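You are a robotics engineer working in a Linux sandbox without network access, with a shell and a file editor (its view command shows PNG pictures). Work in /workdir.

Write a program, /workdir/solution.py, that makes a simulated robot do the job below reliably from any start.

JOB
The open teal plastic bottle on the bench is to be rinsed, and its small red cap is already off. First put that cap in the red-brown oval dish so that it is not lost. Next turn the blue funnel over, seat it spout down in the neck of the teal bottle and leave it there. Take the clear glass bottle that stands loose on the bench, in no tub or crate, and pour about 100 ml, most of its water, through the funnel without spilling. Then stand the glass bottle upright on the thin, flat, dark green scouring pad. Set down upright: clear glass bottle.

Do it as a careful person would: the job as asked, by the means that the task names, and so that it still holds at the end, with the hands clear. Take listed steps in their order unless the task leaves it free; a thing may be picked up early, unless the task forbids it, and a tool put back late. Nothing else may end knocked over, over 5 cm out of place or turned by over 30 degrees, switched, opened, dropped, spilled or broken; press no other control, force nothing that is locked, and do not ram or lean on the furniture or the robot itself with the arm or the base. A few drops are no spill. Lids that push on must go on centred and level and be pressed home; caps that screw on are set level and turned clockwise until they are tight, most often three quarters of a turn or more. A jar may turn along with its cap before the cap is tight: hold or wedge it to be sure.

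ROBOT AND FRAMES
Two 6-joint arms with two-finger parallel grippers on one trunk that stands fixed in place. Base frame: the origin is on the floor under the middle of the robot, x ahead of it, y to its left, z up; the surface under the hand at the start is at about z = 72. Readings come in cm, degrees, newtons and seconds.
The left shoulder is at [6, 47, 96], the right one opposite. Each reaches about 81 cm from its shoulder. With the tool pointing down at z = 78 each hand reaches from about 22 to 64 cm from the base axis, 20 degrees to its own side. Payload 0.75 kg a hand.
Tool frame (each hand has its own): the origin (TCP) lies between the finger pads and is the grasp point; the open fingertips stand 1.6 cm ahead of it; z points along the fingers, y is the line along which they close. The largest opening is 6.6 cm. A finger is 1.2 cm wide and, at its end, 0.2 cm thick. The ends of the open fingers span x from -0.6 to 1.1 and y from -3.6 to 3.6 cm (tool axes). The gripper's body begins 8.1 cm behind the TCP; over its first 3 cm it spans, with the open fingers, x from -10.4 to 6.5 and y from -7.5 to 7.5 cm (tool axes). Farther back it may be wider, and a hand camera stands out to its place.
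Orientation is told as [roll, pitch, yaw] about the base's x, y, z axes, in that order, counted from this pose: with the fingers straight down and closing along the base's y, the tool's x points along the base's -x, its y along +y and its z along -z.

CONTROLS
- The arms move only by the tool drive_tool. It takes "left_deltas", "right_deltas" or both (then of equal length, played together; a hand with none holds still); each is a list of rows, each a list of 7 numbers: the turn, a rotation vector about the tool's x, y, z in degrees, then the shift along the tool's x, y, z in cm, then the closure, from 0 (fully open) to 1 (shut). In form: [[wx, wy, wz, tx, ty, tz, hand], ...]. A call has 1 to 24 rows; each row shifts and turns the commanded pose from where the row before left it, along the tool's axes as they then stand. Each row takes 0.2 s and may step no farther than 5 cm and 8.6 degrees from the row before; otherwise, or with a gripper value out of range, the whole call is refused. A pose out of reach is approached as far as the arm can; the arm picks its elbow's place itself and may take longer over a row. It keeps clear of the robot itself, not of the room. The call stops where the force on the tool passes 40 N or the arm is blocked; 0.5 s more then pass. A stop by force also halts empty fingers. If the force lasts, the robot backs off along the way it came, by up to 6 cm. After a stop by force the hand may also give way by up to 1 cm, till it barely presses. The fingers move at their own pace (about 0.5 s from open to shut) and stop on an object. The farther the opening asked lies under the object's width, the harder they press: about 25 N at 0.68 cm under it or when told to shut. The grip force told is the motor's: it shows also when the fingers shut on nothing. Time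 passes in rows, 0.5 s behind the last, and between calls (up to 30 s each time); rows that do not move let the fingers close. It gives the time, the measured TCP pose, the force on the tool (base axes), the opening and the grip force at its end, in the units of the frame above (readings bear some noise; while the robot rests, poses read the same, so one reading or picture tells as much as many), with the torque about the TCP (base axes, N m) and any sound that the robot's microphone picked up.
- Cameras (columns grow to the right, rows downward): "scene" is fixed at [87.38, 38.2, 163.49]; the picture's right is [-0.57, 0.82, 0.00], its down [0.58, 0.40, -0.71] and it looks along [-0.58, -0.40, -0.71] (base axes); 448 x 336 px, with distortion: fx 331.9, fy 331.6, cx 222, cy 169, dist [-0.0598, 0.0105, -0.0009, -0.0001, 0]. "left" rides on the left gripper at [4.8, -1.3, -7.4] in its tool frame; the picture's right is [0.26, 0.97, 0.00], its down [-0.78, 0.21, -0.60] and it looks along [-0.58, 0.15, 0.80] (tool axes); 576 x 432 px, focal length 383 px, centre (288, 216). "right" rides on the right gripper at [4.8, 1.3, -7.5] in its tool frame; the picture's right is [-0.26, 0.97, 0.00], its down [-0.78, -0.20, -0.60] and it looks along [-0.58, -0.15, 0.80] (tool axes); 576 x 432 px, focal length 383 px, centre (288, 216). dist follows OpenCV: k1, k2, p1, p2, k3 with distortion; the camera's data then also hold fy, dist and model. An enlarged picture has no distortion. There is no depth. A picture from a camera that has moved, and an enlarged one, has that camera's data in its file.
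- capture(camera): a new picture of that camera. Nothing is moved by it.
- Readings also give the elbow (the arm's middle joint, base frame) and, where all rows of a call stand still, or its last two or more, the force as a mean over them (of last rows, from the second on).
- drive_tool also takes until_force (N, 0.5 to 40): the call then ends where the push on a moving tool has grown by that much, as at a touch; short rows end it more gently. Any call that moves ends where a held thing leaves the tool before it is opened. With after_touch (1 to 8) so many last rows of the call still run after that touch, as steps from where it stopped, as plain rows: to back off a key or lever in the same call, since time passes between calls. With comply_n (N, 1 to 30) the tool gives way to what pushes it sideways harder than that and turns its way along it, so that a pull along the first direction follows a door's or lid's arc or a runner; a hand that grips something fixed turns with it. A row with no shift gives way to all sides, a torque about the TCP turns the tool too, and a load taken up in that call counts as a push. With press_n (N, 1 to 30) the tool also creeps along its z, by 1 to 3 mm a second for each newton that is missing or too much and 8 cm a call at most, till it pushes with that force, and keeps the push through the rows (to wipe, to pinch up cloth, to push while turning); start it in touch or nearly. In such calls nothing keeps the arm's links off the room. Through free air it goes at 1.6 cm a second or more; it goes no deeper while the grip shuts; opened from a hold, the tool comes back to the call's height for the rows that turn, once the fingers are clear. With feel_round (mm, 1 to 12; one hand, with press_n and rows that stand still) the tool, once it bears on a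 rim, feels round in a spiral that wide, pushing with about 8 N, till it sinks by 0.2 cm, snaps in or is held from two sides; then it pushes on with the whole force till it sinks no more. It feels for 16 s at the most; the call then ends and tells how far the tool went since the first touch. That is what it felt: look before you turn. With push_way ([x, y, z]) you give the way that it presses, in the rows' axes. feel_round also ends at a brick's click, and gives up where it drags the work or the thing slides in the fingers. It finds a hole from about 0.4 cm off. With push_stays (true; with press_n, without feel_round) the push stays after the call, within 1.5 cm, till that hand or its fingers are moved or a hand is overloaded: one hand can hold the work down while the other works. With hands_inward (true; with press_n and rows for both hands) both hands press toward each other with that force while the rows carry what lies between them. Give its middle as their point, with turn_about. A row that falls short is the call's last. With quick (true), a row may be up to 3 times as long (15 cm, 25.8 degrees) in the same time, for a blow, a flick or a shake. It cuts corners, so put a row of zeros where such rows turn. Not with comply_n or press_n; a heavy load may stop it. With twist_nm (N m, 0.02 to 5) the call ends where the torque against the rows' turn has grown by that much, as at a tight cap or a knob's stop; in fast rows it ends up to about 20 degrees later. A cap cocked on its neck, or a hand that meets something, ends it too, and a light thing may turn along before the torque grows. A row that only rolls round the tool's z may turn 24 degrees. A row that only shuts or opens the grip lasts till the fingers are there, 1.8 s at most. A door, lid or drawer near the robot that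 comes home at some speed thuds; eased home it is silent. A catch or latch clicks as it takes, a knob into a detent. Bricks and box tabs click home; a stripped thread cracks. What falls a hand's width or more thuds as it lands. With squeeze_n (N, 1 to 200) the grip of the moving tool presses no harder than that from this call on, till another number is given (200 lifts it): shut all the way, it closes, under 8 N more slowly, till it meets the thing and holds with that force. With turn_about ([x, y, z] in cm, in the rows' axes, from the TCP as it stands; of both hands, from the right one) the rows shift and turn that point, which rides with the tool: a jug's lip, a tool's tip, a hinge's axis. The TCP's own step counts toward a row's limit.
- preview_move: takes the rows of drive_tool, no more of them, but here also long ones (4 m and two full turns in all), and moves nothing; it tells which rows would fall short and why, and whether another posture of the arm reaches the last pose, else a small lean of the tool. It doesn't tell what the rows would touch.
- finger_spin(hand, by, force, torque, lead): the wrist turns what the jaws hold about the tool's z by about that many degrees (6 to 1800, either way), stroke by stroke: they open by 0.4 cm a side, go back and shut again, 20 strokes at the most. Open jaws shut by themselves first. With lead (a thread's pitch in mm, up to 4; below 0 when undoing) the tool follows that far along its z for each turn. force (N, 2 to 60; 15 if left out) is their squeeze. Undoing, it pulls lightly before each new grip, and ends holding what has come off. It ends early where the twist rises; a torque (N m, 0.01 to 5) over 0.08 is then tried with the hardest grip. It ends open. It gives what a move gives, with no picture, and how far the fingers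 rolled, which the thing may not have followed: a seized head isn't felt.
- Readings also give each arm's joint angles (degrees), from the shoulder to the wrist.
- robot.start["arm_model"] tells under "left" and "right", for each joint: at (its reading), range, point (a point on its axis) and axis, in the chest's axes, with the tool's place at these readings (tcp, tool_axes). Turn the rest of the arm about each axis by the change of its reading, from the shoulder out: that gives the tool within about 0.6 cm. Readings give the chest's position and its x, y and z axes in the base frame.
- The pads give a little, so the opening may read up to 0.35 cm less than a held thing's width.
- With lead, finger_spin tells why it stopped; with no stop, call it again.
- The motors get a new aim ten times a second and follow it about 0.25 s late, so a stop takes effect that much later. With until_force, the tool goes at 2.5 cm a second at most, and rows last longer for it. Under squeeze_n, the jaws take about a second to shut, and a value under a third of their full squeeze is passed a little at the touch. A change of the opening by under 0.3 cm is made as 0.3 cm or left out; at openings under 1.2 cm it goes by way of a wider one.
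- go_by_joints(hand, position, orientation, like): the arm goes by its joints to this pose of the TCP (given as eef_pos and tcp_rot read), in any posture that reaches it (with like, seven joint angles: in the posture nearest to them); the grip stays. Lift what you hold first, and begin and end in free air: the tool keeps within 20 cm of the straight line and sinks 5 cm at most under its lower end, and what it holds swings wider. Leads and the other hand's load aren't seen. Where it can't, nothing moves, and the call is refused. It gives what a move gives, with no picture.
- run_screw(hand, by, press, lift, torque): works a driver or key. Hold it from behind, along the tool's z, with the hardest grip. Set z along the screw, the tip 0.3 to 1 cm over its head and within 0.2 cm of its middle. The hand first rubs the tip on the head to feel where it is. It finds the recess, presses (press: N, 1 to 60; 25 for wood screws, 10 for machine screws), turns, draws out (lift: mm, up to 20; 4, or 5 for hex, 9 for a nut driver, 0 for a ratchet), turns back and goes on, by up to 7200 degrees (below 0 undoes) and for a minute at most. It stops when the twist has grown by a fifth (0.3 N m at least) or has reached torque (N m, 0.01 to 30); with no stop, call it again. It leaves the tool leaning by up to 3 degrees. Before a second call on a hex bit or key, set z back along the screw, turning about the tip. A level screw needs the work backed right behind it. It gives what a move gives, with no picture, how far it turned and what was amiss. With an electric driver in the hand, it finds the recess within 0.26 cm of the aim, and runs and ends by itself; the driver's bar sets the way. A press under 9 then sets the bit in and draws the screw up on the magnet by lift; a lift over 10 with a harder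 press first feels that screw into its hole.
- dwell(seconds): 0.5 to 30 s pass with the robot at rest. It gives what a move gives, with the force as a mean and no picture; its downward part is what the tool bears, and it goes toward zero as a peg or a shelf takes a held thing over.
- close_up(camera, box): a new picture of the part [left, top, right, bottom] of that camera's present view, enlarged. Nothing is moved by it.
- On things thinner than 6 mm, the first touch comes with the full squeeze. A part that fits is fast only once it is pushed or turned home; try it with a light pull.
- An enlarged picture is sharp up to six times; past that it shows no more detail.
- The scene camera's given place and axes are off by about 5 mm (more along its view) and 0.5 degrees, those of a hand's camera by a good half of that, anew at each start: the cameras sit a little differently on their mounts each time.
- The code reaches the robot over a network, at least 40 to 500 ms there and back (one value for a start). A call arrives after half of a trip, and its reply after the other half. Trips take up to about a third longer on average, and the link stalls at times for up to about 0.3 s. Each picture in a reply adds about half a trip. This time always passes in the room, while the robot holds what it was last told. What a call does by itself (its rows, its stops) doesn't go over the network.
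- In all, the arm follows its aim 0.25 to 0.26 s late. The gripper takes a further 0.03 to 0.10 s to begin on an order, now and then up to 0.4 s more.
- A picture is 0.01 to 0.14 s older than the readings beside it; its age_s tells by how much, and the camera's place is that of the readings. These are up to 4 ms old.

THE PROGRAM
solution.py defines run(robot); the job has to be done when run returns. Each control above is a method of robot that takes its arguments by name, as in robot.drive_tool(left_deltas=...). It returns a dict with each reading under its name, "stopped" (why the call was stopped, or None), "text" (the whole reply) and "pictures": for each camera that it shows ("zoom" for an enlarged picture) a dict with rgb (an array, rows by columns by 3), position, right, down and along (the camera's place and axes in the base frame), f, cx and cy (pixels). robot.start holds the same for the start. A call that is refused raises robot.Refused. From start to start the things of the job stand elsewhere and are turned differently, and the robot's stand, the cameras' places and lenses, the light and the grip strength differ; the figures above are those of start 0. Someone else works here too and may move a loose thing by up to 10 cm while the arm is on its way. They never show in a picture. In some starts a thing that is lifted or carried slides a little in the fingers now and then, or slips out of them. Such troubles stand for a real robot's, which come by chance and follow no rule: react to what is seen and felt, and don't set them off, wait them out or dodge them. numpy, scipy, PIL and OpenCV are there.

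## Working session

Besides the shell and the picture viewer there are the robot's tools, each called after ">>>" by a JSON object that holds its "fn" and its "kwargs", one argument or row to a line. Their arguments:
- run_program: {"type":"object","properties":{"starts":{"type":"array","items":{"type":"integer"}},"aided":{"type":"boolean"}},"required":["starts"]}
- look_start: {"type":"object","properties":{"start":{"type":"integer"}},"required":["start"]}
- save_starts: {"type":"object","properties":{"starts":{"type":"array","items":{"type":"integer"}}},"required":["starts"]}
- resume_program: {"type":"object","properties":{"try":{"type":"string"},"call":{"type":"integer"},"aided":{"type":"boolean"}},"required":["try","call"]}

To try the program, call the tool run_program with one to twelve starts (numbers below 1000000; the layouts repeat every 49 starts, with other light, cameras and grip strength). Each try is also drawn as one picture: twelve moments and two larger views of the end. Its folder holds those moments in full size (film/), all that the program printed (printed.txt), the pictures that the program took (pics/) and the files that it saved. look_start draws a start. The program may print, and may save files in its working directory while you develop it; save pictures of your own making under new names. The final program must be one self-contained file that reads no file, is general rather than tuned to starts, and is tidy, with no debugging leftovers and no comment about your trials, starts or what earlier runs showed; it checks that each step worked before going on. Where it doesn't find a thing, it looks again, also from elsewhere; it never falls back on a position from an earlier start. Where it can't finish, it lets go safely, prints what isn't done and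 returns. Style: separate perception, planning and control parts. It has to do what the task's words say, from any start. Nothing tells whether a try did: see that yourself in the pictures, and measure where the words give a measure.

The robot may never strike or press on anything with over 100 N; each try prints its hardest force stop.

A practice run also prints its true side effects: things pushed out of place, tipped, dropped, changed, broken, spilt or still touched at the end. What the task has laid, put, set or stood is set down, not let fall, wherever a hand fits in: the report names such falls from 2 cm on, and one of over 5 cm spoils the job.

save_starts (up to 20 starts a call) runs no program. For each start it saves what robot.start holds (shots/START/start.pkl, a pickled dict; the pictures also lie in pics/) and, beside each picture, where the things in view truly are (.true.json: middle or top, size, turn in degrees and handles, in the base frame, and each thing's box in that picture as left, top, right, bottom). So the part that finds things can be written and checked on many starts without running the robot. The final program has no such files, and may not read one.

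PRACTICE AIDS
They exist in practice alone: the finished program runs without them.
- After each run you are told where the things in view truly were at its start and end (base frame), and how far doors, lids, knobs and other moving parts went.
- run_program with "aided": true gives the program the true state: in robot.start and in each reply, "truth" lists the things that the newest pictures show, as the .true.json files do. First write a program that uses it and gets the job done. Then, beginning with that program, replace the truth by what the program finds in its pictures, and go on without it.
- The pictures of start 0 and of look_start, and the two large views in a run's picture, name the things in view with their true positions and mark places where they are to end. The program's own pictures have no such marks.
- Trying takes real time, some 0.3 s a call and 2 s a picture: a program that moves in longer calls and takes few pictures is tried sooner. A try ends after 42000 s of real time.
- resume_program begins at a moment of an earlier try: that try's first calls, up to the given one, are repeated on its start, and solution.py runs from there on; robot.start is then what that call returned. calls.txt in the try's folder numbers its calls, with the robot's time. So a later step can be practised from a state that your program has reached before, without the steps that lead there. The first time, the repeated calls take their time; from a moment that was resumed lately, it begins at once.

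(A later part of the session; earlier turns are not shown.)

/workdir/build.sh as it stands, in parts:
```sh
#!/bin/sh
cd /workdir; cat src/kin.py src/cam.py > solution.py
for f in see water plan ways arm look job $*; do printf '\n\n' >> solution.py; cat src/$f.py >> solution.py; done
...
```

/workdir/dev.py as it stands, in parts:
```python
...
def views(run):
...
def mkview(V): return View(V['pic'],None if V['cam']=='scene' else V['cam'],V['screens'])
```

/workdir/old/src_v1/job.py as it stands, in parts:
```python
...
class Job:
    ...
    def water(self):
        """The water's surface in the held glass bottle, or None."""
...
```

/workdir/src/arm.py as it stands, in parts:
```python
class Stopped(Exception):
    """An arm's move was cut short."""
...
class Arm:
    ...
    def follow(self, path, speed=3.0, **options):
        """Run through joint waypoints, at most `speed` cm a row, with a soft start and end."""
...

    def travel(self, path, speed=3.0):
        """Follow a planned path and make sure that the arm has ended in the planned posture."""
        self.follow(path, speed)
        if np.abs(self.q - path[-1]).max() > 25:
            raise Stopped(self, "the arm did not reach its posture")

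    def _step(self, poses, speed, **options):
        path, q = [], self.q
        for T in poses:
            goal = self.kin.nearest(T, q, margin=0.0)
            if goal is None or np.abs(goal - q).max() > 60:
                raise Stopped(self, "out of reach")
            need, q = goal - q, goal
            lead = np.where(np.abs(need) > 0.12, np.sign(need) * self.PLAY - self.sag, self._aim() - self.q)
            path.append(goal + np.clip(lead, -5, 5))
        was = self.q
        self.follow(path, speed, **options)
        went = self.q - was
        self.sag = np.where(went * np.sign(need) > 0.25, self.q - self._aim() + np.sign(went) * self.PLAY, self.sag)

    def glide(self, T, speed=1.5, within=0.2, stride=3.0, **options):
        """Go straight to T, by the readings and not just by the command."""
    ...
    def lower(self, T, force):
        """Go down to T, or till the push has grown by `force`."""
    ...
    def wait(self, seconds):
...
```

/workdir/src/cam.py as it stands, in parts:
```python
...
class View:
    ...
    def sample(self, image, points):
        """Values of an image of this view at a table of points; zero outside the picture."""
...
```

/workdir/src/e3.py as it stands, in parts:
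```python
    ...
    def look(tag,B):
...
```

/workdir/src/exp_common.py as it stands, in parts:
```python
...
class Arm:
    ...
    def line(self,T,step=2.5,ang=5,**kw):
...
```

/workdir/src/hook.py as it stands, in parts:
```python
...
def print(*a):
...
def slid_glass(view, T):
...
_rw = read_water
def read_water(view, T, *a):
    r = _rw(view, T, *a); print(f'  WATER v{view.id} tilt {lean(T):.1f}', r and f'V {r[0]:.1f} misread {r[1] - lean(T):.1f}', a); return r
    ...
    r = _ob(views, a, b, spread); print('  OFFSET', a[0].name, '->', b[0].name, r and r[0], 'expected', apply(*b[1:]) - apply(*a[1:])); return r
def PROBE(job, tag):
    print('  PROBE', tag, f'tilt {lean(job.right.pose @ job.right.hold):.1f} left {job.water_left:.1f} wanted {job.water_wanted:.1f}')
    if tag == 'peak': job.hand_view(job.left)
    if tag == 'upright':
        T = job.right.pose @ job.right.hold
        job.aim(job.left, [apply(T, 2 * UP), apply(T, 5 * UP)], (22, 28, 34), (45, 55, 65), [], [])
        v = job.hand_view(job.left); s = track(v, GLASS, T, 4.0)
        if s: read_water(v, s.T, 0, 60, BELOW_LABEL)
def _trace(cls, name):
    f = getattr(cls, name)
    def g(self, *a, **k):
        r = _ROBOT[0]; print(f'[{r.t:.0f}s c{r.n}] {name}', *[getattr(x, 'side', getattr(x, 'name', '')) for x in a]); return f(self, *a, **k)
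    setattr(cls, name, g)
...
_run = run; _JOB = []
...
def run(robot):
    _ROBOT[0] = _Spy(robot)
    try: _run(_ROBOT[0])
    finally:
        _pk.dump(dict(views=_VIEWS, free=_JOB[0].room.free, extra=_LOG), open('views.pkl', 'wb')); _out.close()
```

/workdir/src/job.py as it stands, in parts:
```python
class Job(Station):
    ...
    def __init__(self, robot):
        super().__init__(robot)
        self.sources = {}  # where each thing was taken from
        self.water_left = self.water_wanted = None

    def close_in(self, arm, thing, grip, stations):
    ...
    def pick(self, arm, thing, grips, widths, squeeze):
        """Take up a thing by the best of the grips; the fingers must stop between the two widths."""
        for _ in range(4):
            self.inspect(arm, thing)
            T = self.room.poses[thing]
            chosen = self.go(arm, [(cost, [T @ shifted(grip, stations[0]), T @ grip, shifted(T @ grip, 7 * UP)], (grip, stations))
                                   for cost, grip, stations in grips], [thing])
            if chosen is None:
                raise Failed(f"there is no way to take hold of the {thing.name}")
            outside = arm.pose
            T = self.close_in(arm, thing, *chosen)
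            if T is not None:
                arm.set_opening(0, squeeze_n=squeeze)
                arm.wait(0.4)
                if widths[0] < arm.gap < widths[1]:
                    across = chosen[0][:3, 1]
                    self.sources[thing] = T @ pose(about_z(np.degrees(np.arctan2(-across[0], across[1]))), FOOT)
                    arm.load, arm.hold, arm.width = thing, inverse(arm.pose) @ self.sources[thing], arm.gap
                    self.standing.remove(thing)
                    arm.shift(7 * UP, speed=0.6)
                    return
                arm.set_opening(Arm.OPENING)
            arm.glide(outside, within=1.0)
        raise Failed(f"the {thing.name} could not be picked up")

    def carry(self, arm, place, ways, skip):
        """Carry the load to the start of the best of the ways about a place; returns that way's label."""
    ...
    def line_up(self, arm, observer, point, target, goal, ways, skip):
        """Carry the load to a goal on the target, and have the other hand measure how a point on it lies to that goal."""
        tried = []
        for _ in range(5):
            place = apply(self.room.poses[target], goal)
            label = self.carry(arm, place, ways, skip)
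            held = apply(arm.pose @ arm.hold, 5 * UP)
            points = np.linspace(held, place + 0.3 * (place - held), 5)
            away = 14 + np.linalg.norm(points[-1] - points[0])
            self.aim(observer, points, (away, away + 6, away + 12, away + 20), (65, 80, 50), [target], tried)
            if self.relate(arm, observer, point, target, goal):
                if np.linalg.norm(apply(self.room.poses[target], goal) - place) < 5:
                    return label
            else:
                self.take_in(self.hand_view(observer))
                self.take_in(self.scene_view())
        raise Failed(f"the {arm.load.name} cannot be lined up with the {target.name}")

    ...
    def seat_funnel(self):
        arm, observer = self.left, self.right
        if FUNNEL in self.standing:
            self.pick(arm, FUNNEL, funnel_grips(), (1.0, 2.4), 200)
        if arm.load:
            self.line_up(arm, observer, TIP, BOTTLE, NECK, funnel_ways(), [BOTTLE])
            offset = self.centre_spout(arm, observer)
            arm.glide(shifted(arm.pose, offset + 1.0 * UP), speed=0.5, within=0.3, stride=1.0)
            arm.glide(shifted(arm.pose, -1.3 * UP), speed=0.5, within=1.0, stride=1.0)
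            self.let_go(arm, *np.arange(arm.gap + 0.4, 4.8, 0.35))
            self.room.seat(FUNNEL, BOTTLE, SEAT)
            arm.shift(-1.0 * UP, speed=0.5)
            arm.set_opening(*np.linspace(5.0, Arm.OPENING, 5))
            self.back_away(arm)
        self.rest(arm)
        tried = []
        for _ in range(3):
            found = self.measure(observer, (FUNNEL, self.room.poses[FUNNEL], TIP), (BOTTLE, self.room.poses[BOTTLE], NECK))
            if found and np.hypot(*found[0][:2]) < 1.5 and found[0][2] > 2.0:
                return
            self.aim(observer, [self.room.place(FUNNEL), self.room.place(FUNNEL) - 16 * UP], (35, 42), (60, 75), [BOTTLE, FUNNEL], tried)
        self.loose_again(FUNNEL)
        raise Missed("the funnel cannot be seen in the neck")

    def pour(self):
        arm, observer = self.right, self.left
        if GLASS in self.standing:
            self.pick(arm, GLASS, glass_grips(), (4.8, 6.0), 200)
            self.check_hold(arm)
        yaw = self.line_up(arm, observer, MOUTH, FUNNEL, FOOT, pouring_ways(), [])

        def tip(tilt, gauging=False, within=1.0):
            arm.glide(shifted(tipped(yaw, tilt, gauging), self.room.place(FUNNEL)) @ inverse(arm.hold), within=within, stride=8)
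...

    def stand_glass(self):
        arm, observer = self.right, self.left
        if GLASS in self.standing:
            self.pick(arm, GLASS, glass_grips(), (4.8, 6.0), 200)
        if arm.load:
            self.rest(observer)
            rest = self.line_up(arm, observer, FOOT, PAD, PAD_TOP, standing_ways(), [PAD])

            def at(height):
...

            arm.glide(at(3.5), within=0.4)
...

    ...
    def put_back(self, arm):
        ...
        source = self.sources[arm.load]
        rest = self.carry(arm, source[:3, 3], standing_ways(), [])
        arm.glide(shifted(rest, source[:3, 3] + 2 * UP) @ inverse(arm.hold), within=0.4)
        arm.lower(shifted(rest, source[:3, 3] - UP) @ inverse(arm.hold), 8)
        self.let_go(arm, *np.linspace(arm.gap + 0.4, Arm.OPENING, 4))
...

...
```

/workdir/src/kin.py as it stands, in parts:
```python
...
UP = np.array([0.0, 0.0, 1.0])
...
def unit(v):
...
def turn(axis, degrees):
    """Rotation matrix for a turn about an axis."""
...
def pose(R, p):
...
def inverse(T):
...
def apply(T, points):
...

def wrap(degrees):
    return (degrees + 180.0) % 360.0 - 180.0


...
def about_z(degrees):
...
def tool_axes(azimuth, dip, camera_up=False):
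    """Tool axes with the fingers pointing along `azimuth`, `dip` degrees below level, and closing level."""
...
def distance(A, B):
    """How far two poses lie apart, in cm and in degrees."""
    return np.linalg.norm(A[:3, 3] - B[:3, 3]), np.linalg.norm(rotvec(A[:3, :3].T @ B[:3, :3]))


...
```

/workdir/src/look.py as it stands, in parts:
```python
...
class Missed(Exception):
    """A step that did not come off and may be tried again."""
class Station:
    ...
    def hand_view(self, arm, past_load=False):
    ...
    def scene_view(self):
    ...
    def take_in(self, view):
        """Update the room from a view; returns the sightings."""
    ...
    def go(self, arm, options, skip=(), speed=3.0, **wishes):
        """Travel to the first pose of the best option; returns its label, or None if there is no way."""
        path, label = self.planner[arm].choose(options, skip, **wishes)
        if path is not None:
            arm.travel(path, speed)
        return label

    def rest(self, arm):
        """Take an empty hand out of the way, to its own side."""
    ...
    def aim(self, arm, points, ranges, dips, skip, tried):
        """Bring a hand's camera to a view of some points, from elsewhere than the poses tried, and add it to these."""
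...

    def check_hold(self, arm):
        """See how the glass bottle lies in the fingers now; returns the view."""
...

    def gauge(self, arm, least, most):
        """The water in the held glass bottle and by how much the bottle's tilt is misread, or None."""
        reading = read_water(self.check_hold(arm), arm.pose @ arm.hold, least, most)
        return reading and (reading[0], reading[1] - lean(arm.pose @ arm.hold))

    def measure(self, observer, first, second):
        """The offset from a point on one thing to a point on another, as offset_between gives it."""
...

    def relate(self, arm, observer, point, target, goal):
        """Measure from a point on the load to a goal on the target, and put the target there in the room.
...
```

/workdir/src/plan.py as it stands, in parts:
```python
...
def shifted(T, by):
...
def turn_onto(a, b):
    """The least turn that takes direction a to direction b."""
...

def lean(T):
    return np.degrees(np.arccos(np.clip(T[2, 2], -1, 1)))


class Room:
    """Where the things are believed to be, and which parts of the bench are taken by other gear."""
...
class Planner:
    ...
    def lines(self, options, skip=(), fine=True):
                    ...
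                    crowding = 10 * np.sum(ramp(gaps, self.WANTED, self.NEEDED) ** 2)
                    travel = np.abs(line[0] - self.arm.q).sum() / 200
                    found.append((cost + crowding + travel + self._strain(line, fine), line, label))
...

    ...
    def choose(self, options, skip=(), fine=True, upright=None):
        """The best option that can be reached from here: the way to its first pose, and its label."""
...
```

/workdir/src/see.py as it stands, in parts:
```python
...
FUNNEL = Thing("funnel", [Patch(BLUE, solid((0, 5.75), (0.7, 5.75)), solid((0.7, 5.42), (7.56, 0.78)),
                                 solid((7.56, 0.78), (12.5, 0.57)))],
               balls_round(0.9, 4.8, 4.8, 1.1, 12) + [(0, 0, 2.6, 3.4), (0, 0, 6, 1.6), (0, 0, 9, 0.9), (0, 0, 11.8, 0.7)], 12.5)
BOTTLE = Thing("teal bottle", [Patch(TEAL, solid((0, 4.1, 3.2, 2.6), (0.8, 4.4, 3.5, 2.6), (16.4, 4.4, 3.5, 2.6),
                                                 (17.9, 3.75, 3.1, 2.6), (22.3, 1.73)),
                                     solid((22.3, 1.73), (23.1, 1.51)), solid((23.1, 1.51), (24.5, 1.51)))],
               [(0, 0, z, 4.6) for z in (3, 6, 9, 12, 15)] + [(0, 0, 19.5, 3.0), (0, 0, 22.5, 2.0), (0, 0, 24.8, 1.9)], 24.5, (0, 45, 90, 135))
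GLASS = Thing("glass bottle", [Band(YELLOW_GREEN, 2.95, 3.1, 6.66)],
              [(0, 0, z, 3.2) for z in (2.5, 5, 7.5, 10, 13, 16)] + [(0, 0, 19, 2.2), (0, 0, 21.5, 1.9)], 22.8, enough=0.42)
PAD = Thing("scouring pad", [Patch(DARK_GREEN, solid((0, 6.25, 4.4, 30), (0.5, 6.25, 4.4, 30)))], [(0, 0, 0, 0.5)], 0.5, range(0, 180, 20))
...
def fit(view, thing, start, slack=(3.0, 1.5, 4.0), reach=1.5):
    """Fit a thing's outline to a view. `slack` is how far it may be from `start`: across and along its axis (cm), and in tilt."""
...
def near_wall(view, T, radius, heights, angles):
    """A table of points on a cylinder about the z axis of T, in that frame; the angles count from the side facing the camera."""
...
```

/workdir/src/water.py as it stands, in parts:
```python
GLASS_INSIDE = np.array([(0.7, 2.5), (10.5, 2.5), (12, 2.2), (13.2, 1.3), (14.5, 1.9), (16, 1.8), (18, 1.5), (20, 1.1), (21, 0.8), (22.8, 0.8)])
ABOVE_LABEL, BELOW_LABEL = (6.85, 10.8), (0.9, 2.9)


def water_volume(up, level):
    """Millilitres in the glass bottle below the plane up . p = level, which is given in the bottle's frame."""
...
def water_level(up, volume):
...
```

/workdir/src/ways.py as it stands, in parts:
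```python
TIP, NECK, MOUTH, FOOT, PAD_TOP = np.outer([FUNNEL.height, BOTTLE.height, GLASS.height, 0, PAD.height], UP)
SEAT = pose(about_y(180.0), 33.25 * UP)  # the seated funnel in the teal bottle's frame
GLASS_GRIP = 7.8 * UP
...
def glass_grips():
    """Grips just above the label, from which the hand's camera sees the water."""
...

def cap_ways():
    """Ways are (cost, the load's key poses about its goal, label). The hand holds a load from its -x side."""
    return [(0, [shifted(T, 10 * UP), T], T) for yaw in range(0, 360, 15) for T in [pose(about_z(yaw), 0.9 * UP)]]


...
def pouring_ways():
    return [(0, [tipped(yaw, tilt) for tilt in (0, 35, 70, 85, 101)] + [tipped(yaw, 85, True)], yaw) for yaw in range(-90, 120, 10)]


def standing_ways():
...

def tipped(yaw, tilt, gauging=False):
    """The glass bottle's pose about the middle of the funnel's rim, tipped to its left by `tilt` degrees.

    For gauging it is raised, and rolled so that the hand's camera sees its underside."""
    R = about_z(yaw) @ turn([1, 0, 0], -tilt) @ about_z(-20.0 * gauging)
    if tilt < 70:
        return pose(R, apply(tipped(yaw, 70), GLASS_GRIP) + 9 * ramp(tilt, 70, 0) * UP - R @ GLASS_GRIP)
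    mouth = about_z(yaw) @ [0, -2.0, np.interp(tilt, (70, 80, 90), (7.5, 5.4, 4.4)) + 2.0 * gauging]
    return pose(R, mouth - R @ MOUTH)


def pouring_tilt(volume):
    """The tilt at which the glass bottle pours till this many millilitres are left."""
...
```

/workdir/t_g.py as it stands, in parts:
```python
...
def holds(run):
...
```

View /workdir/tmp/a.png

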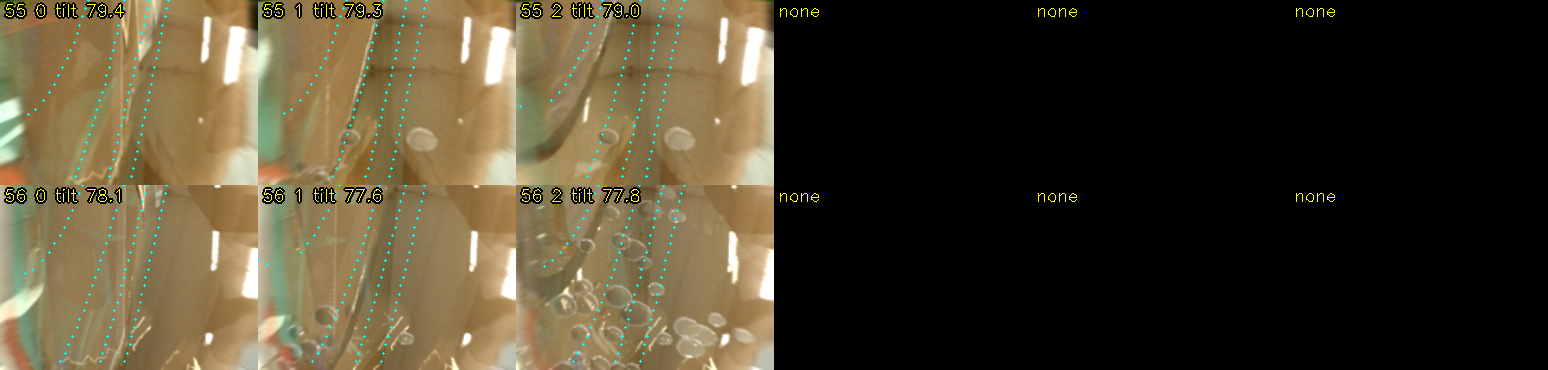

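```bash
cd /workdir
cat > t_g3.py <<'E'
from t_g import *
def read2(view, T, least, most, errors, mode):
    step, radius = 0.03, GLASS_INSIDE[0, 1]
    wall = near_wall(view, T, radius, np.arange(6.85, 10.8, step), np.arange(-1.0, 1.0, step / radius))
    tangent = np.cross(UP, wall) / radius
    f = cv2.GaussianBlur(np.log(view.sample(view.smooth, apply(T, wall)) + 4), (0, 0), mode[0])
    f = np.stack([f.mean(-1), mode[1] * (f[..., 0] - f[..., 2])], -1)
    along, around = np.gradient(f, step, axis=(0, 1))
    found = []
    for error in errors:
        up = turn(np.cross(UP, T[2, :3]), error) @ T[2, :3]
        slope = np.hypot(tangent @ up, up[2])
        rise = along * up[2] + around * (tangent @ up)[..., None]
        rise *= (slope / np.maximum(np.sqrt(np.sum(along**2+around**2,-1)), mode[2]) / slope)[..., None]
        bins = np.round((wall @ up + 10) / step).astype(int).ravel()
        sums = [np.bincount(bins, a.ravel()) for a in (rise[..., 0], rise[..., 1], slope)]
        clarity = np.sqrt(gaussian_filter1d((sums[0] ** 2 + sums[1] ** 2) / (sums[2] + mode[4]) ** 2, mode[3]))
        levels = np.arange(len(clarity)) * step - 10
        ok = (levels > water_level(up, least)) * (levels < water_level(up, most))
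        k = (clarity * ok).argmax(); second=(clarity*ok*(np.abs(levels-levels[k])>0.35)).max()
        found.append((clarity[k], water_volume(up, levels[k]), error, second))
    return max(found)
TRUE={'027_start50':(58,),'027_start51':(60,),'027_start52':(62,43,25),'027_start53':(57,42,24),'027_start55':(56,42,25),'027_start56':(66,30),'028_start55':(68,41,26),'028_start56':(67,47,24)}
MIS={50:2,51:0,52:-2,53:2.5,55:0.5,56:-5.7}
if __name__=='__main__':
  D={r:list(holds(r)) for r in TRUE}
  for mode in [(1.0,1,0.7,1.5,40),(1.0,2,0.5,1.5,40),(1.5,1,0.4,2,40)]:
    print(mode)
    for r in TRUE:
        o=[];p=[]; m=MIS[int(r[-2:])]
        for tag,v,T,V in D[r]:
            if tag and tag.endswith('late'):
                w=read2(v,T,12,100,m+np.arange(-2,2.1,0.5),mode); k=int(tag[0]); o.append(f"{w[1]:3.0f}[{TRUE[r][k] if k<len(TRUE[r]) else '?'}] {w[0]:.2f}/{w[3]:.2f}")
            if tag and tag.startswith('pre'):
                w=read2(v,T,100,180,np.arange(-8,8.1,0.5),mode); p.append(f"{w[1]:.0f}/{w[2]:.1f}")
        print(r[-2:],' | '.join(o),'  pre',' '.join(p))
E
python t_g3.py | grep -v '^02'
```

```text
(1.0, 1, 0.7, 1.5, 40)
50  60[58] 0.48/0.19 |  23[?] 0.32/0.19 |  90[?] 0.27/0.17   pre 137/1.0 139/1.0 142/2.0 145/2.0 142/2.0
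51  45[60] 0.49/0.18 |  21[?] 0.34/0.18 |  83[?] 0.21/0.14   pre 130/2.5 133/0.5 135/0.0 137/0.0 133/0.0
52  57[62] 0.36/0.15 |  44[43] 0.42/0.16 |  29[25] 0.38/0.15   pre 133/-0.5 134/-2.5 135/-1.5 137/-1.5 137/-1.5
53  57[57] 0.49/0.19 |  38[42] 0.48/0.21 |  24[24] 0.36/0.20   pre 132/2.5 134/1.5 134/2.5 135/3.0 134/3.0
55  48[56] 0.39/0.20 |  33[42] 0.43/0.19 |  22[25] 0.31/0.19   pre 129/1.5 128/1.0 113/5.0 125/0.5 119/0.0
56  64[66] 0.41/0.17 |  39[30] 0.35/0.16 |  70[?] 0.17/0.12   pre 132/-5.5 134/-7.0 133/-6.0 138/-6.0 143/-6.0
55  66[68] 0.47/0.32 |  37[41] 0.48/0.22 |  27[26] 0.45/0.23   pre 128/2.0 124/2.0 122/1.5 123/0.5 118/0.5
56  77[67] 0.40/0.19 |  47[47] 0.48/0.13 |  26[24] 0.34/0.15   pre 131/-4.5 132/-7.0 133/-3.0 136/-5.5 136/-6.0
(1.0, 2, 0.5, 1.5, 40)
50  62[58] 0.49/0.22 |  23[?] 0.32/0.22 |  90[?] 0.27/0.19   pre 138/0.5 139/0.5 143/1.5 145/2.0 142/2.5
51  45[60] 0.47/0.25 |  21[?] 0.32/0.24 |  83[?] 0.27/0.16   pre 133/1.5 134/0.0 135/0.0 137/0.0 133/0.0
52  57[62] 0.37/0.21 |  44[43] 0.42/0.22 |  29[25] 0.39/0.21   pre 132/-1.0 134/-3.0 136/-2.0 138/-1.5 139/-2.0
53  57[57] 0.46/0.24 |  29[42] 0.46/0.26 |  25[24] 0.42/0.25   pre 132/2.5 134/1.5 134/2.5 136/2.5 136/2.5
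55  43[56] 0.41/0.26 |  32[42] 0.45/0.27 |  22[25] 0.37/0.27   pre 129/1.5 128/1.0 113/5.0 125/0.5 119/0.0
56  64[66] 0.44/0.22 |  40[30] 0.37/0.18 | 100[?] 0.24/0.18   pre 132/-5.5 134/-7.0 136/-7.0 140/-6.5 143/-6.0
55  60[68] 0.52/0.35 |  36[41] 0.49/0.30 |  29[26] 0.44/0.29   pre 129/1.5 125/1.5 122/1.5 123/0.5 118/0.5
56  77[67] 0.49/0.33 |  47[47] 0.46/0.25 |  26[24] 0.32/0.17   pre 131/-4.5 133/-7.0 133/-3.0 136/-5.5 136/-6.0
(1.5, 1, 0.4, 2, 40)
50  62[58] 0.52/0.28 |  99[?] 0.36/0.24 |  90[?] 0.33/0.20   pre 138/0.5 140/0.5 143/2.0 145/2.0 142/2.0
51  45[60] 0.52/0.29 |  21[?] 0.36/0.28 |  83[?] 0.31/0.19   pre 130/2.5 133/0.5 135/0.5 137/0.0 133/0.0
52  57[62] 0.40/0.24 |  44[43] 0.42/0.23 |  30[25] 0.41/0.24   pre 129/0.0 134/-2.5 135/-0.5 138/-1.5 139/-2.0
53  57[57] 0.51/0.28 |  38[42] 0.50/0.30 |  25[24] 0.41/0.28   pre 132/2.5 134/1.5 134/2.5 134/3.5 135/2.0
55  55[56] 0.45/0.23 |  33[42] 0.48/0.26 |  22[25] 0.33/0.28   pre 129/1.5 129/1.0 121/8.0 123/1.0 119/-0.5
56  65[66] 0.48/0.18 |  39[30] 0.38/0.23 |  70[?] 0.22/0.18   pre 129/-4.5 134/-7.0 136/-4.0 138/-6.0 143/-6.0
55  66[68] 0.55/0.38 |  37[41] 0.49/0.28 |  27[26] 0.47/0.29   pre 128/2.0 128/-4.5 119/2.5 123/0.5 120/-1.0
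56  75[67] 0.50/0.21 |  49[47] 0.49/0.17 |  26[24] 0.40/0.18   pre 130/-3.5 133/-7.0 133/-3.0 136/-5.5 137/-6.0
```

```bash
cd /workdir && cat > t_g4.py <<'E'
from t_g3 import *
def holds2(run,variant):
    H=None
    for i,V in enumerate(views(run)):
        if not any(s[0]=='hand' for s in V['seen']): continue
        v=mkview(V)
        if H is None:
            H=V['hold']
            if variant in 'bc':
                H=pose(turn_onto(H[:3,2],H[:3,2]*[1,0,1])@H[:3,:3],H[:3,3]*[1,0,1])
            if variant=='c':
                s=fit(v,GLASS,slid_glass(v,V['T']@H),(0.15,0.3,0.2),0.3); H=inverse(V['T'])@s.T
        T=slid_glass(v,V['T']@H)
        if T is not None: H=inverse(V['T'])@T
        yield V.get('tag'),v,V['T']@H,V
for r in list(TRUE)+['026_start49','026_start54','026_start60','026_start72']:
    o=[]
    for variant in 'abc':
        D=list(holds2(r,variant)); pre=[(v,T) for tag,v,T,V in D if (tag or 'pre').startswith('pre') and 30<lean(T)<80][:6]
        R=[(lean(T),)+(read_water(v,T,100,180) or (np.nan,np.nan)) for v,T in pre]; R=np.array(R)
        late=[round(read2(v,T,12,100,np.nanmedian(R[-3:,2]-R[-3:,0])+np.arange(-2,2.1,0.5),(1.0,1,0.7,1.5,40))[1]) for tag,v,T,V in D if tag and tag.endswith('late')]
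        o.append(f"{R[0,1]:.0f} {R[-2,1]-R[0,1]:+3.0f} {R[-1,1]-R[0,1]:+3.0f} m{np.nanmedian(R[-3:,2]-R[-3:,0]):+.1f} {late}")
    print(r[-2:],' | '.join(o),TRUE.get(r))
E
python t_g4.py
```

```text
50 137  +9  +6 m+2.5 [63, 23, 91] | 138 +12  +7 m+1.5 [64, 25, 94] | 137  +9  +4 m+2.0 [60, 23, 91] (58,)
51 131  -2  -7 m+0.5 [41, 19, 74] | 133  +1  -2 m+0.0 [46, 22, 81] | 135  +7  +4 m-0.5 [52, 27, 89] (60,)
52 134  +9 +11 m-2.0 [61, 49, 35] | 135 +10 +12 m-2.0 [63, 49, 35] | 133  +5  +4 m-1.5 [55, 44, 29] (62, 43, 25)
53 135  +6  +6 m+2.5 [62, 40, 26] | 133  +4  +4 m+2.5 [58, 38, 25] | 133  +3  +2 m+2.5 [57, 37, 24] (57, 42, 24)
55 132  +1  -4 m+0.0 [59, 38, 26] | 131  -1  -6 m+0.5 [59, 38, 26] | 129  -5 -10 m+0.5 [53, 32, 22] (56, 42, 25)
56 132  +5 +11 m-6.4 [62, 37, 68] | 132  +6 +10 m-6.4 [62, 38, 67] | 132  +6 +10 m-6.4 [64, 38, 72] (66, 30)
55 132  +1  -1 m+0.0 [79, 43, 36] | 131  -1  -5 m+0.5 [74, 41, 33] | 107 +15 +12 m+0.5 [66, 36, 27] (68, 41, 26)
56 129  +3  +2 m-5.4 [72, 45, 24] | 130  +5  +7 m-5.9 [77, 49, 28] | 130  +4  +6 m-5.4 [77, 47, 26] (67, 47, 24)
49 144 +19 +25 m+1.0 [] | 141 +12 +14 m+1.5 [] | 138  +8  +6 m+2.0 [] None
54 131  -5 -12 m+3.0 [] | 132  -3  -9 m+2.0 [] | 133  -1  -7 m+2.0 [] None
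60 134  +1  +4 m-3.4 [] | 133  +1  +4 m-3.4 [] | 134  +3  +3 m-3.9 [] None
72 134  +0  -2 m+1.5 [] | 133  -1  -5 m+1.5 [] | 134  -1  -1 m+1.0 [] None
```

```bash
cd /workdir && python - <<'E'
s=open('src/water.py').read()
s=s.replace("ABOVE_LABEL, BELOW_LABEL = (6.85, 10.8), (0.9, 2.9)\n","")
a=s.index('def read_water')
s=s[:a]+'''def water_surface(view, T, least, most, misreads):
    """The water's surface in the frame of the tipped glass bottle at T, as (up, level), or None.

    It is the clearest line on the near wall, above the label, that stands for `least` to `most` millilitres.
    `misreads` are the angles by which the bottle may be tipped farther than T says."""
    step, radius = 0.03, GLASS_INSIDE[0, 1]
    wall = near_wall(view, T, radius, np.arange(6.85, 10.8, step), np.arange(-1.0, 1.0, step / radius))
    tangent = np.cross(UP, wall) / radius
    rgb = cv2.GaussianBlur(np.log(view.sample(view.smooth, apply(T, wall)) + 4), (0, 0), 1.0)
    gradient = np.array(np.gradient(np.stack([rgb.mean(-1), rgb[..., 0] - rgb[..., 2]]), step, axis=(1, 2)))
    along, around = gradient / np.maximum(np.sqrt(np.sum(gradient ** 2, (0, 1))), 0.7)
    clearest, surface = 0.29, None
    for misread in misreads:
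        up = turn(np.cross(UP, T[2, :3]), misread) @ T[2, :3]
        bins = np.round((wall @ up + 10) / step).astype(int).ravel()
        brighter, browner, length = (np.bincount(bins, a.ravel())
                                     for a in (*(along * up[2] + around * (tangent @ up)), np.hypot(up[2], tangent @ up)))
        clarity = np.sqrt(gaussian_filter1d((brighter ** 2 + browner ** 2) / (length + 40) ** 2, 1.5))
        levels = np.arange(len(clarity)) * step - 10
        clarity *= (levels > water_level(up, least)) & (levels < water_level(up, most))
        if clarity.max() > clearest:
            clearest, surface = clarity.max(), (up, levels[clarity.argmax()])
    return surface


class Gauge:
    """Reads the water in the held glass bottle, and learns its own errors from one filling seen at several tilts."""

    def __init__(self):
        self.misread, self.bias = 0.0, 0.0  # degrees of tilt beyond the arm's reading, and cm by which the line is seen too high

    def calibrate(self, looks, least, most):
        """Learn from (view, the bottle's pose) pairs at growing tilts; returns the millilitres, or None."""
        found = [(water_surface(view, T, least, most, np.arange(-8, 8.1, 0.5)), lean(T)) for view, T in looks]
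        found = [(*surface, tilt) for surface, tilt in found if surface]
        if len(found) < 4:
            return None
        self.misread = np.median([np.degrees(np.arccos(up[2])) - tilt for up, _, tilt in found[-4:]])
        biases = np.arange(-0.25, 0.26, 0.02)
        volumes = np.array([[water_volume(up, level - bias * np.hypot(*up[:2])) for up, level, _ in found] for bias in biases])
        middles = np.median(volumes, 1)
        best = np.argmin(np.minimum(np.abs(volumes - middles[:, None]), 6).mean(1) + 30 * biases ** 2)
        self.bias = biases[best]
        return middles[best]

    def read(self, view, T, least, most):
        surface = water_surface(view, T, least, most, self.misread + np.arange(-2, 2.1, 0.5))
        return surface and water_volume(surface[0], surface[1] - self.bias)
'''
open('src/water.py','w').write(s)

s=open('src/plan.py').read()
lean='''def lean(T):
    return np.degrees(np.arccos(np.clip(T[2, 2], -1, 1)))


'''
s=s.replace(lean,'')
s=s.replace("travel = np.abs(line[0] - self.arm.q).sum() / 200","travel = np.abs(line[0] - self.arm.q).sum() / 200 + 0.5 * (line[0, 4] * self.arm.q[4] < 0)")
open('src/plan.py','w').write(s)
s=open('src/kin.py').read()
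s=s.replace("def wrap(degrees):",lean+"def wrap(degrees):")
open('src/kin.py','w').write(s)

s=open('src/arm.py').read()
a=s.index('    def travel('); b=s.index('    def _step(')
s=s[:a]+s[b:]
open('src/arm.py','w').write(s)

s=open('src/look.py').read()
s=s.replace('''        path, label = self.planner[arm].choose(options, skip, **wishes)
        if path is not None:
            arm.travel(path, speed)
        return label
''','''        for _ in range(3):
            path, label = self.planner[arm].choose(options, skip, **wishes)
            if path is not None:
                arm.follow(path, speed)
            if path is None or np.abs(arm.q - path[-1]).max() < 25:
                return label
        raise Stopped(arm, "the planned posture was not reached")
''')
a=s.index('    def check_hold'); b=s.index('    def measure')
s=s[:a]+'''    def look_at_glass(self, arm):
        """See how the glass bottle lies in the fingers now; returns the view and the bottle's pose."""
        view = self.hand_view(arm)
        T = slid_glass(view, arm.pose @ arm.hold)
        if T is not None:
            arm.hold = inverse(arm.pose) @ T
        return view, arm.pose @ arm.hold

'''+s[b:]
open('src/look.py','w').write(s)

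s=open('src/ways.py').read()
s=s.replace("TIP, NECK, MOUTH, FOOT, PAD_TOP = np.outer([FUNNEL.height, BOTTLE.height, GLASS.height, 0, PAD.height], UP)","TIP, NECK, MOUTH, LABEL, FOOT, PAD_TOP = np.outer([FUNNEL.height, BOTTLE.height, GLASS.height, 5.0, 0, PAD.height], UP)")
s=s.replace("[tipped(yaw, 85, True)]","[tipped(yaw, 80, -25)]").replace("(0, 35, 70, 85, 101)","(0, 35, 70, 85, 100)")
s=s.replace("def tipped(yaw, tilt, gauging=False):","def tipped(yaw, tilt, roll=0.0):")
s=s.replace("For gauging it is raised, and rolled so that the hand's camera sees its underside.","Rolled about its own axis, it shows its underside to the hand's camera.")
s=s.replace("about_z(-20.0 * gauging)","about_z(roll)").replace(" + 2.0 * gauging]"," + abs(roll) / 15]")
open('src/ways.py','w').write(s)

s=open('src/job.py').read()
s=s.replace("self.check_hold(","self.look_at_glass(")
s=s.replace("        self.water_left = self.water_wanted = None\n","        self.gauge, self.water_left, self.water_wanted = Gauge(), None, None\n")
s=s.replace('''                    across = chosen[0][:3, 1]
                    self.sources[thing] = T @ pose(about_z(np.degrees(np.arctan2(-across[0], across[1]))), FOOT)
                    arm.load, arm.hold, arm.width = thing, inverse(arm.pose) @ self.sources[thing], arm.gap
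''','''                    arm.load, arm.hold, arm.width = thing, centred(inverse(arm.pose) @ T), arm.gap
                    self.sources[thing] = T[:3, 3]
''')
s=s.replace('''        rest = self.carry(arm, source[:3, 3], standing_ways(), [])
        arm.glide(shifted(rest, source[:3, 3] + 2 * UP) @ inverse(arm.hold), within=0.4)
        arm.lower(shifted(rest, source[:3, 3] - UP) @ inverse(arm.hold), 8)''','''        rest = self.carry(arm, source, standing_ways(), [])
        arm.glide(shifted(rest, source + 2 * UP) @ inverse(arm.hold), within=0.4)
        arm.lower(shifted(rest, source - UP) @ inverse(arm.hold), 8)''')
s=s.replace('''        for _ in range(5):
            place = apply(self.room.poses[target], goal)''','''        for attempt in range(6):
            place = apply(self.room.poses[target], goal)''')
s=s.replace('''            if self.relate(arm, observer, point, target, goal):
                if np.linalg.norm(apply(self.room.poses[target], goal) - place) < 5:
                    return label
            else:
                self.take_in(self.hand_view(observer))
                self.take_in(self.scene_view())''','''            seen = self.relate(arm, observer, point, target, goal)
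            if seen is None:
                self.take_in(self.hand_view(observer))
                self.take_in(self.scene_view())
            elif np.linalg.norm(apply(self.room.poses[target], goal) - place) < 5 and (seen[0].view.hand or attempt > 2):
                return label''')
a=s.index('    def pour(self)'); b=s.index('    def stand_glass')
s=s[:a]+'''    def tip(self, yaw, tilt, roll=0.0, within=1.0):
        """Tip the glass bottle over the funnel to a true tilt."""
        arm, back = self.right, turn([1, 0, 0], self.gauge.misread)
        as_read = shifted(tipped(yaw, tilt), self.room.place(FUNNEL)) @ pose(back, GLASS_GRIP - back @ GLASS_GRIP)
        arm.glide(shifted(as_read, abs(roll) / 15 * UP) @ pose(about_z(roll), FOOT) @ inverse(arm.hold), within=within, stride=8)

    def measure_filling(self, yaw):
        """Tip the glass bottle as far as it goes without pouring, reading its water on the way."""
        looks = []
        for tilt in (38, 46, 54, 62, 68, 74, 78):
            self.tip(yaw, tilt)
            self.right.wait(1.0)
            looks.append(self.look_at_glass(self.right))
        self.water_left = self.gauge.calibrate(looks, 95, 200)
        if self.water_left is None:
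            self.tip(yaw, 0)
            raise Missed("the water in the glass bottle cannot be made out")
        self.water_wanted = max(self.water_left - self.TO_POUR, 8.0)

    def pour_round(self, yaw, peak):
        """Tip the glass bottle to a peak and back, and see what is left."""
        self.tip(yaw, 84, within=0.4)
        self.tip(yaw, peak)
        PROBE(self, 'peak')
        self.right.wait(2.5)
        self.tip(yaw, 78)
        before = self.water_left
        for tilt, roll in ((79, -25), (83, -25), (81, -12)):
            self.tip(yaw, tilt, roll)
            self.right.wait(2.0)
            left = self.gauge.read(*self.look_at_glass(self.right), max(0.4 * before - 15, 5), before + 12)
            if left is not None:
                return min(left, before)
        return before - max(0.6 * (before - self.water_wanted), 8)

    def pour(self):
        """A marble in the neck shuts the mouth when the bottle is tipped far, and frees it when it is tipped back: so pour in rounds."""
        arm, observer = self.right, self.left
        if GLASS in self.standing:
            self.pick(arm, GLASS, glass_grips(), (4.8, 6.0), 200)
        yaw = self.line_up(arm, observer, LABEL, FUNNEL, FOOT, pouring_ways(), [])
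        self.tip(yaw, 20)
        if self.water_left is None:
            self.measure_filling(yaw)
        else:
            self.tip(yaw, 50)
            self.tip(yaw, 75)
        peak = pouring_tilt(self.water_wanted + 42)
        while self.water_left > self.water_wanted + 5 and peak < 104:
            before, self.water_left = self.water_left, self.pour_round(yaw, peak)
            stuck = before - self.water_left < 0.3 * (before - self.water_wanted)
            peak += np.clip((self.water_left - self.water_wanted) / 24, 0.4, 1.4) + 0.7 * stuck
        for tilt in (76, 60, 30, 0):
            self.tip(yaw, tilt)
        PROBE(self, 'upright')
        if self.water_left > self.water_wanted + 12:
            raise Missed("too little water has come out")
        print(f"About {self.TO_POUR + self.water_wanted - self.water_left:.0f} ml are poured.")

'''+s[b:]
open('src/job.py','w').write(s)

s=open('src/ways.py').read()
s=s.replace('''def cap_ways():''','''def centred(hold):
    """A round thing's pose in the tool's frame once the fingers have shut on it, turned so that the hand comes from its -x side."""
    axis = unit(hold[:3, 2] * [1, 0, 1])
    return pose(np.c_[np.cross([0, 1, 0], axis), [0, 1, 0], axis], hold[:3, 3] * [1, 0, 1])


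def cap_ways():''').replace(" The hand holds a load from its -x side.","")
s=s.replace("+ abs(roll) / 15]","]").replace("def tipped(yaw, tilt, roll=0.0):","def tipped(yaw, tilt):").replace(" @ about_z(roll)","")
s=s.replace('''degrees.

    Rolled about its own axis, it shows its underside to the hand's camera."""''','''degrees."""''')
s=s.replace("[tipped(yaw, 80, -25)], yaw)","[rolled(tipped(yaw, 80), -25)], yaw)").replace("(7.5, 5.4, 4.4)) ]","(7.5, 5.4, 4.4))]")
s=s.replace('''def pouring_tilt''','''def rolled(T, degrees):
    """The glass bottle raised a little and rolled about its axis, which shows its underside to the hand's camera."""
    return shifted(T, abs(degrees) / 15 * UP) @ pose(about_z(degrees), FOOT)


def pouring_tilt''')
open('src/ways.py','w').write(s)
s=open('src/job.py').read()
s=s.replace("arm.glide(shifted(as_read, abs(roll) / 15 * UP) @ pose(about_z(roll), FOOT) @ inverse(arm.hold)","arm.glide(rolled(as_read, roll) @ inverse(arm.hold)")
open('src/job.py','w').write(s)

s=open('src/hook.py').read()
a=s.index('_rw = '); b=s.index('_cid = ')
s=s[:a]+'''_rw = water_surface
def water_surface(view, T, *a):
    r = _rw(view, T, *a); print(f'  WATER v{view.id} tilt {lean(T):.1f}', r and f'V {water_volume(*r):.1f} misread {np.degrees(np.arccos(r[0][2])) - lean(T):.1f}'); return r
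'''+s[b:]
a=s.index('def PROBE'); b=s.index('def _trace')
s=s[:a]+'''def PROBE(job, tag):
    print('  PROBE', tag, f'true tilt {lean(job.right.pose @ job.right.hold) + job.gauge.misread:.1f} left {job.water_left:.1f} wanted {job.water_wanted:.1f} misread {job.gauge.misread:.1f} bias {job.gauge.bias:.2f}')
    if tag == 'peak' and job.water_left > 100: v = job.hand_view(job.left); _VIEWS[v.id].update(tag='peak')
'''+s[b:]
s=s.replace('''    try: _run(_ROBOT[0])
''','''    try:
        _run(_ROBOT[0]); job = _JOB[0]
        if job.water_left is not None and job.right.load is None:
            T = job.room.poses[GLASS]
            for a in (job.right, job.left):
                if job.aim(a, [apply(T, 2 * UP)], (18, 22, 26, 32), (55, 65, 75), [], []):
                    v = job.hand_view(a); _VIEWS[v.id].update(tag='end', glass=T); job.rest(a); break
''')
open('src/hook.py','w').write(s)
E
python - <<'E'
from dev import *
for R,p in ((tool_axes(30,20),[0,0,7.8]),(tool_axes(30,90),[0,0,2.3])): print(centred(inverse(pose(R,p))))
E
./build.sh hook
```

```text
[[-0.34  0.   -0.94  7.33]
 [ 0.    1.    0.    0.  ]
 [ 0.94  0.   -0.34  2.67]
 [ 0.    0.    0.    1.  ]]
[[-1.   0.  -0.   0. ]
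 [ 0.   1.   0.   0. ]
 [ 0.   0.  -1.   2.3]
 [ 0.   0.   0.   1. ]]
```

>>> {"fn": "run_program", "kwargs": {
  "starts": [57,58,59,61,62,63,64,66],
  "aided": true
}}

```text
start 57: the program ran to its end; ended at 322 s after 189 calls; force stops 0; side effects: none; picture: runs/029_start57/film.png
truly, at the start (base frame, cm): lid middle [27.0, 10.0, 73.4], turned -90.0 degrees; soap dish middle [25.8, 30.1, 73.5], turned 63.0 degrees; funnel middle [49.7, 13.7, 78.2], turned 75.0 degrees; thick bleach bottle middle [39.8, -10.1, 85.1], turned -23.0 degrees; dirty bottle middle [22.3, -28.2, 83.4], turned -18.0 degrees; scouring pad middle [56.1, -8.6, 72.3], its own corners [[52.5, -1.5, 72.3], [50.7, -13.8, 72.3], [59.4, -15.7, 72.5], [61.1, -3.3, 72.3]], 100% lying open; clean bottle middle [52.5, -56.6, 84.2], turned 9.0 degrees; clean bottle middle [54.6, -49.7, 84.2], turned 128.0 degrees
truly, at the end (base frame, cm): lid middle [25.7, 30.1, 73.8], turned -74.0 degrees; soap dish middle [25.8, 30.1, 73.5], turned 63.0 degrees; funnel middle [38.9, -9.7, 98.9], turned 158.0 degrees; thick bleach bottle middle [39.8, -10.1, 85.1], turned -23.0 degrees; dirty bottle middle [56.3, -8.2, 83.8], turned -81.0 degrees; scouring pad middle [56.1, -8.6, 72.3], its own corners [[52.5, -1.5, 72.3], [50.8, -13.8, 72.3], [59.4, -15.6, 72.5], [61.2, -3.3, 72.3]], 100% lying open; clean bottle middle [54.6, -49.7, 84.2], turned 128.0 degrees; clean bottle middle [52.5, -56.6, 84.2], turned 9.0 degrees; clean bottle middle [61.4, -51.8, 84.2], turned 156.0 degrees; clean bottle middle [59.2, -58.5, 84.2], turned 32.0 degrees; marble opener middle [43.5, -57.0, 72.9], turned -131.0 degrees
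About 106 ml are poured.
The job is done.

start 58: the program ran to its end; ended at 108 s after 68 calls; force stops 0; side effects: none; picture: runs/029_start58/film.png
truly, at the start (base frame, cm): 
truly, at the end (base frame, cm): lid middle [26.6, 12.6, 73.8], turned -176.0 degrees; soap dish middle [26.0, 11.9, 73.5], turned 0.0 degrees; funnel middle [46.8, 0.6, 78.2], turned -116.0 degrees; thick bleach bottle middle [32.5, -11.0, 85.1], turned -158.0 degrees; dirty bottle middle [32.0, -21.0, 83.4], turned -109.0 degrees; scouring pad middle [61.1, -18.7, 72.3], its own corners [[57.5, -11.5, 72.3], [55.7, -23.9, 72.3], [64.4, -25.7, 72.5], [66.1, -13.3, 72.3]], 100% lying open; label scrap middle [63.8, 24.0, 72.0], its own corners [[63.9, 25.9, 72.0], [61.9, 23.6, 72.0], [63.8, 22.1, 72.0], [65.7, 24.4, 72.0]], 100% lying open; label scrap middle [70.5, 19.4, 72.0], its own corners [[68.8, 19.2, 72.0], [71.6, 18.2, 72.0], [72.2, 19.7, 72.0], [69.3, 20.7, 72.0]], 100% lying open; label scrap middle [69.2, 47.8, 72.1], its own corners [[67.4, 46.1, 72.0], [71.6, 46.8, 72.0], [71.1, 49.6, 72.0], [66.9, 48.8, 72.0]], 100% lying open
Giving up: there is no way to bring the funnel to its place.
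Not done: seat the funnel in the teal bottle; pour 100 ml through the funnel; stand the glass bottle on the pad.

start 59: the program ran to its end; ended at 105 s after 65 calls; force stops 0; side effects: none; picture: runs/029_start59/film.png
truly, at the start (base frame, cm): 
truly, at the end (base frame, cm): soap dish middle [31.7, 14.2, 73.5], turned -165.0 degrees; funnel middle [56.1, 3.7, 78.2], turned 138.0 degrees; thick bleach bottle middle [49.7, -24.6, 85.1], turned 38.0 degrees; dirty bottle middle [39.4, -45.8, 83.4], turned 20.0 degrees; scouring pad middle [66.1, -18.6, 72.3], its own corners [[62.5, -11.5, 72.3], [60.7, -23.8, 72.3], [69.4, -25.7, 72.5], [71.1, -13.3, 72.3]], 100% lying open; label scrap middle [68.8, 24.0, 72.0], its own corners [[68.9, 26.0, 72.0], [66.9, 23.7, 72.0], [68.8, 22.1, 72.0], [70.7, 24.4, 72.0]], 100% lying open; label scrap middle [66.5, 26.5, 72.0], its own corners [[65.6, 26.9, 72.0], [66.4, 25.4, 72.0], [67.5, 26.0, 72.0], [66.6, 27.5, 72.0]], 100% lying open; label scrap middle [75.5, 19.5, 72.0], its own corners [[73.8, 19.2, 72.0], [76.6, 18.2, 72.0], [77.1, 19.7, 72.0], [74.3, 20.7, 72.0]], 100% lying open
Giving up: the funnel could not be picked up.
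Not done: seat the funnel in the teal bottle; pour 100 ml through the funnel; stand the glass bottle on the pad.

start 61: the program ran to its end; ended at 37 s after 25 calls; force stops 0; side effects: bleach bottle/cap is still touched; picture: runs/029_start61/film.png
truly, at the start (base frame, cm): 
truly, at the end (base frame, cm): lid middle [32.1, -0.3, 80.7], turned -90.0 degrees; soap dish middle [34.7, 14.6, 73.5], turned 159.0 degrees; funnel middle [56.1, 10.9, 78.2], turned 59.0 degrees; thick bleach bottle middle [42.6, -22.1, 85.1], turned -161.0 degrees; dirty bottle middle [29.3, -24.8, 83.4], turned 36.0 degrees; scouring pad middle [61.1, -18.6, 72.3], its own corners [[57.5, -11.5, 72.3], [55.7, -23.8, 72.3], [64.4, -25.7, 72.5], [66.1, -13.3, 72.3]], 100% lying open; label scrap middle [63.8, 24.0, 72.0], its own corners [[63.9, 26.0, 72.0], [61.9, 23.7, 72.0], [63.8, 22.1, 72.0], [65.7, 24.4, 72.0]], 100% lying open; label scrap middle [70.5, 19.5, 72.0], its own corners [[68.8, 19.2, 72.0], [71.6, 18.2, 72.0], [72.1, 19.7, 72.0], [69.3, 20.7, 72.0]], 100% lying open
Giving up: there is no way to bring the red cap to its place.
Giving up: there is no way to bring the red cap to its place.
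Not done: put the cap in the dish; seat the funnel in the teal bottle; pour 100 ml through the funnel; stand the glass bottle on the pad.

start 62: the program ran to its end; ended at 15 s after 9 calls; force stops 0; side effects: none; picture: runs/029_start62/film.png
truly, at the start (base frame, cm): 
truly, at the end (base frame, cm): lid middle [37.0, 0.0, 73.4], turned -90.0 degrees; soap dish middle [36.3, 11.8, 73.5], turned -86.0 degrees; funnel middle [55.0, 13.8, 78.2], turned -95.0 degrees; thick bleach bottle middle [34.7, -9.9, 85.1], turned -111.0 degrees; dirty bottle middle [56.4, -27.5, 83.4], turned 60.0 degrees; scouring pad middle [66.1, -18.6, 72.3], its own corners [[62.5, -11.5, 72.3], [60.7, -23.8, 72.3], [69.4, -25.7, 72.5], [71.1, -13.3, 72.3]], 100% lying open; label scrap middle [66.5, 26.5, 72.0], its own corners [[65.6, 26.9, 72.0], [66.4, 25.4, 72.0], [67.5, 26.0, 72.0], [66.6, 27.5, 72.0]], 100% lying open
Giving up: there is no way to take hold of the red cap.
Not done: put the cap in the dish; seat the funnel in the teal bottle; pour 100 ml through the funnel; stand the glass bottle on the pad.

start 63: the program ran to its end; ended at 204 s after 123 calls; force stops 0; side effects: none; picture: runs/029_start63/film.png
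truly, at the start (base frame, cm): 
truly, at the end (base frame, cm): 
Giving up: there is no way to bring the glass bottle to its place.
STOP 119 stopped in row 9 (right hand): the force on the tool changed by as much as was asked; the commanded pose now lies on the row's line, as far along as the tool got
Not done: pour 100 ml through the funnel; stand the glass bottle on the pad.

start 64: the program ran to its end; ended at 44 s after 28 calls; force stops 0; side effects: bleach bottle/cap is still touched; picture: runs/029_start64/film.png
truly, at the start (base frame, cm): 
truly, at the end (base frame, cm): lid middle [36.7, 0.0, 80.4], turned -90.0 degrees; soap dish middle [37.9, 21.2, 73.5], turned 91.0 degrees; funnel middle [52.6, 18.1, 78.2], turned 97.0 degrees; thick bleach bottle middle [41.5, -15.6, 85.1], turned 159.0 degrees; dirty bottle middle [34.9, -44.4, 83.4], turned 155.0 degrees; scouring pad middle [66.1, -18.7, 72.3], its own corners [[62.5, -11.5, 72.3], [60.7, -23.9, 72.3], [69.4, -25.7, 72.5], [71.1, -13.3, 72.3]], 100% lying open; label scrap middle [66.5, 26.5, 72.0], its own corners [[65.6, 26.9, 72.0], [66.4, 25.4, 72.0], [67.5, 26.0, 72.0], [66.6, 27.5, 72.0]], 100% lying open; label scrap middle [68.8, 24.0, 72.0], its own corners [[68.9, 25.9, 72.0], [66.9, 23.6, 72.0], [68.8, 22.1, 72.0], [70.7, 24.4, 72.0]], 100% lying open
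Giving up: there is no way to bring the red cap to its place.
Giving up: there is no way to bring the red cap to its place.
Not done: put the cap in the dish; seat the funnel in the teal bottle; pour 100 ml through the funnel; stand the glass bottle on the pad.

start 66: the program ran to its end; ended at 98 s after 61 calls; force stops 0; side effects: funnel is still touched; picture: runs/029_start66/film.png
truly, at the start (base frame, cm): 
truly, at the end (base frame, cm): lid middle [24.4, 9.9, 73.8], turned -119.0 degrees; soap dish middle [24.9, 9.5, 73.5], turned -6.0 degrees; funnel middle [47.9, 8.0, 85.2], turned -4.0 degrees; thick bleach bottle middle [33.4, -11.8, 85.1], turned 165.0 degrees; dirty bottle middle [41.1, -23.1, 83.4], turned 85.0 degrees; scouring pad middle [56.1, -18.7, 72.3], its own corners [[52.5, -11.5, 72.3], [50.7, -23.9, 72.3], [59.4, -25.7, 72.5], [61.1, -13.3, 72.3]], 100% lying open; label scrap middle [58.8, 24.0, 72.0], its own corners [[58.9, 25.9, 72.0], [56.9, 23.7, 72.0], [58.8, 22.1, 72.0], [60.7, 24.4, 72.0]], 100% lying open; label scrap middle [65.5, 19.4, 72.0], its own corners [[63.8, 19.2, 72.0], [66.6, 18.2, 72.0], [67.2, 19.7, 72.0], [64.3, 20.7, 72.0]], 100% lying open
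Giving up: there is no way to bring the funnel to its place.
Giving up: there is no way to bring the funnel to its place.
Not done: seat the funnel in the teal bottle; pour 100 ml through the funnel; stand the glass bottle on the pad.
```

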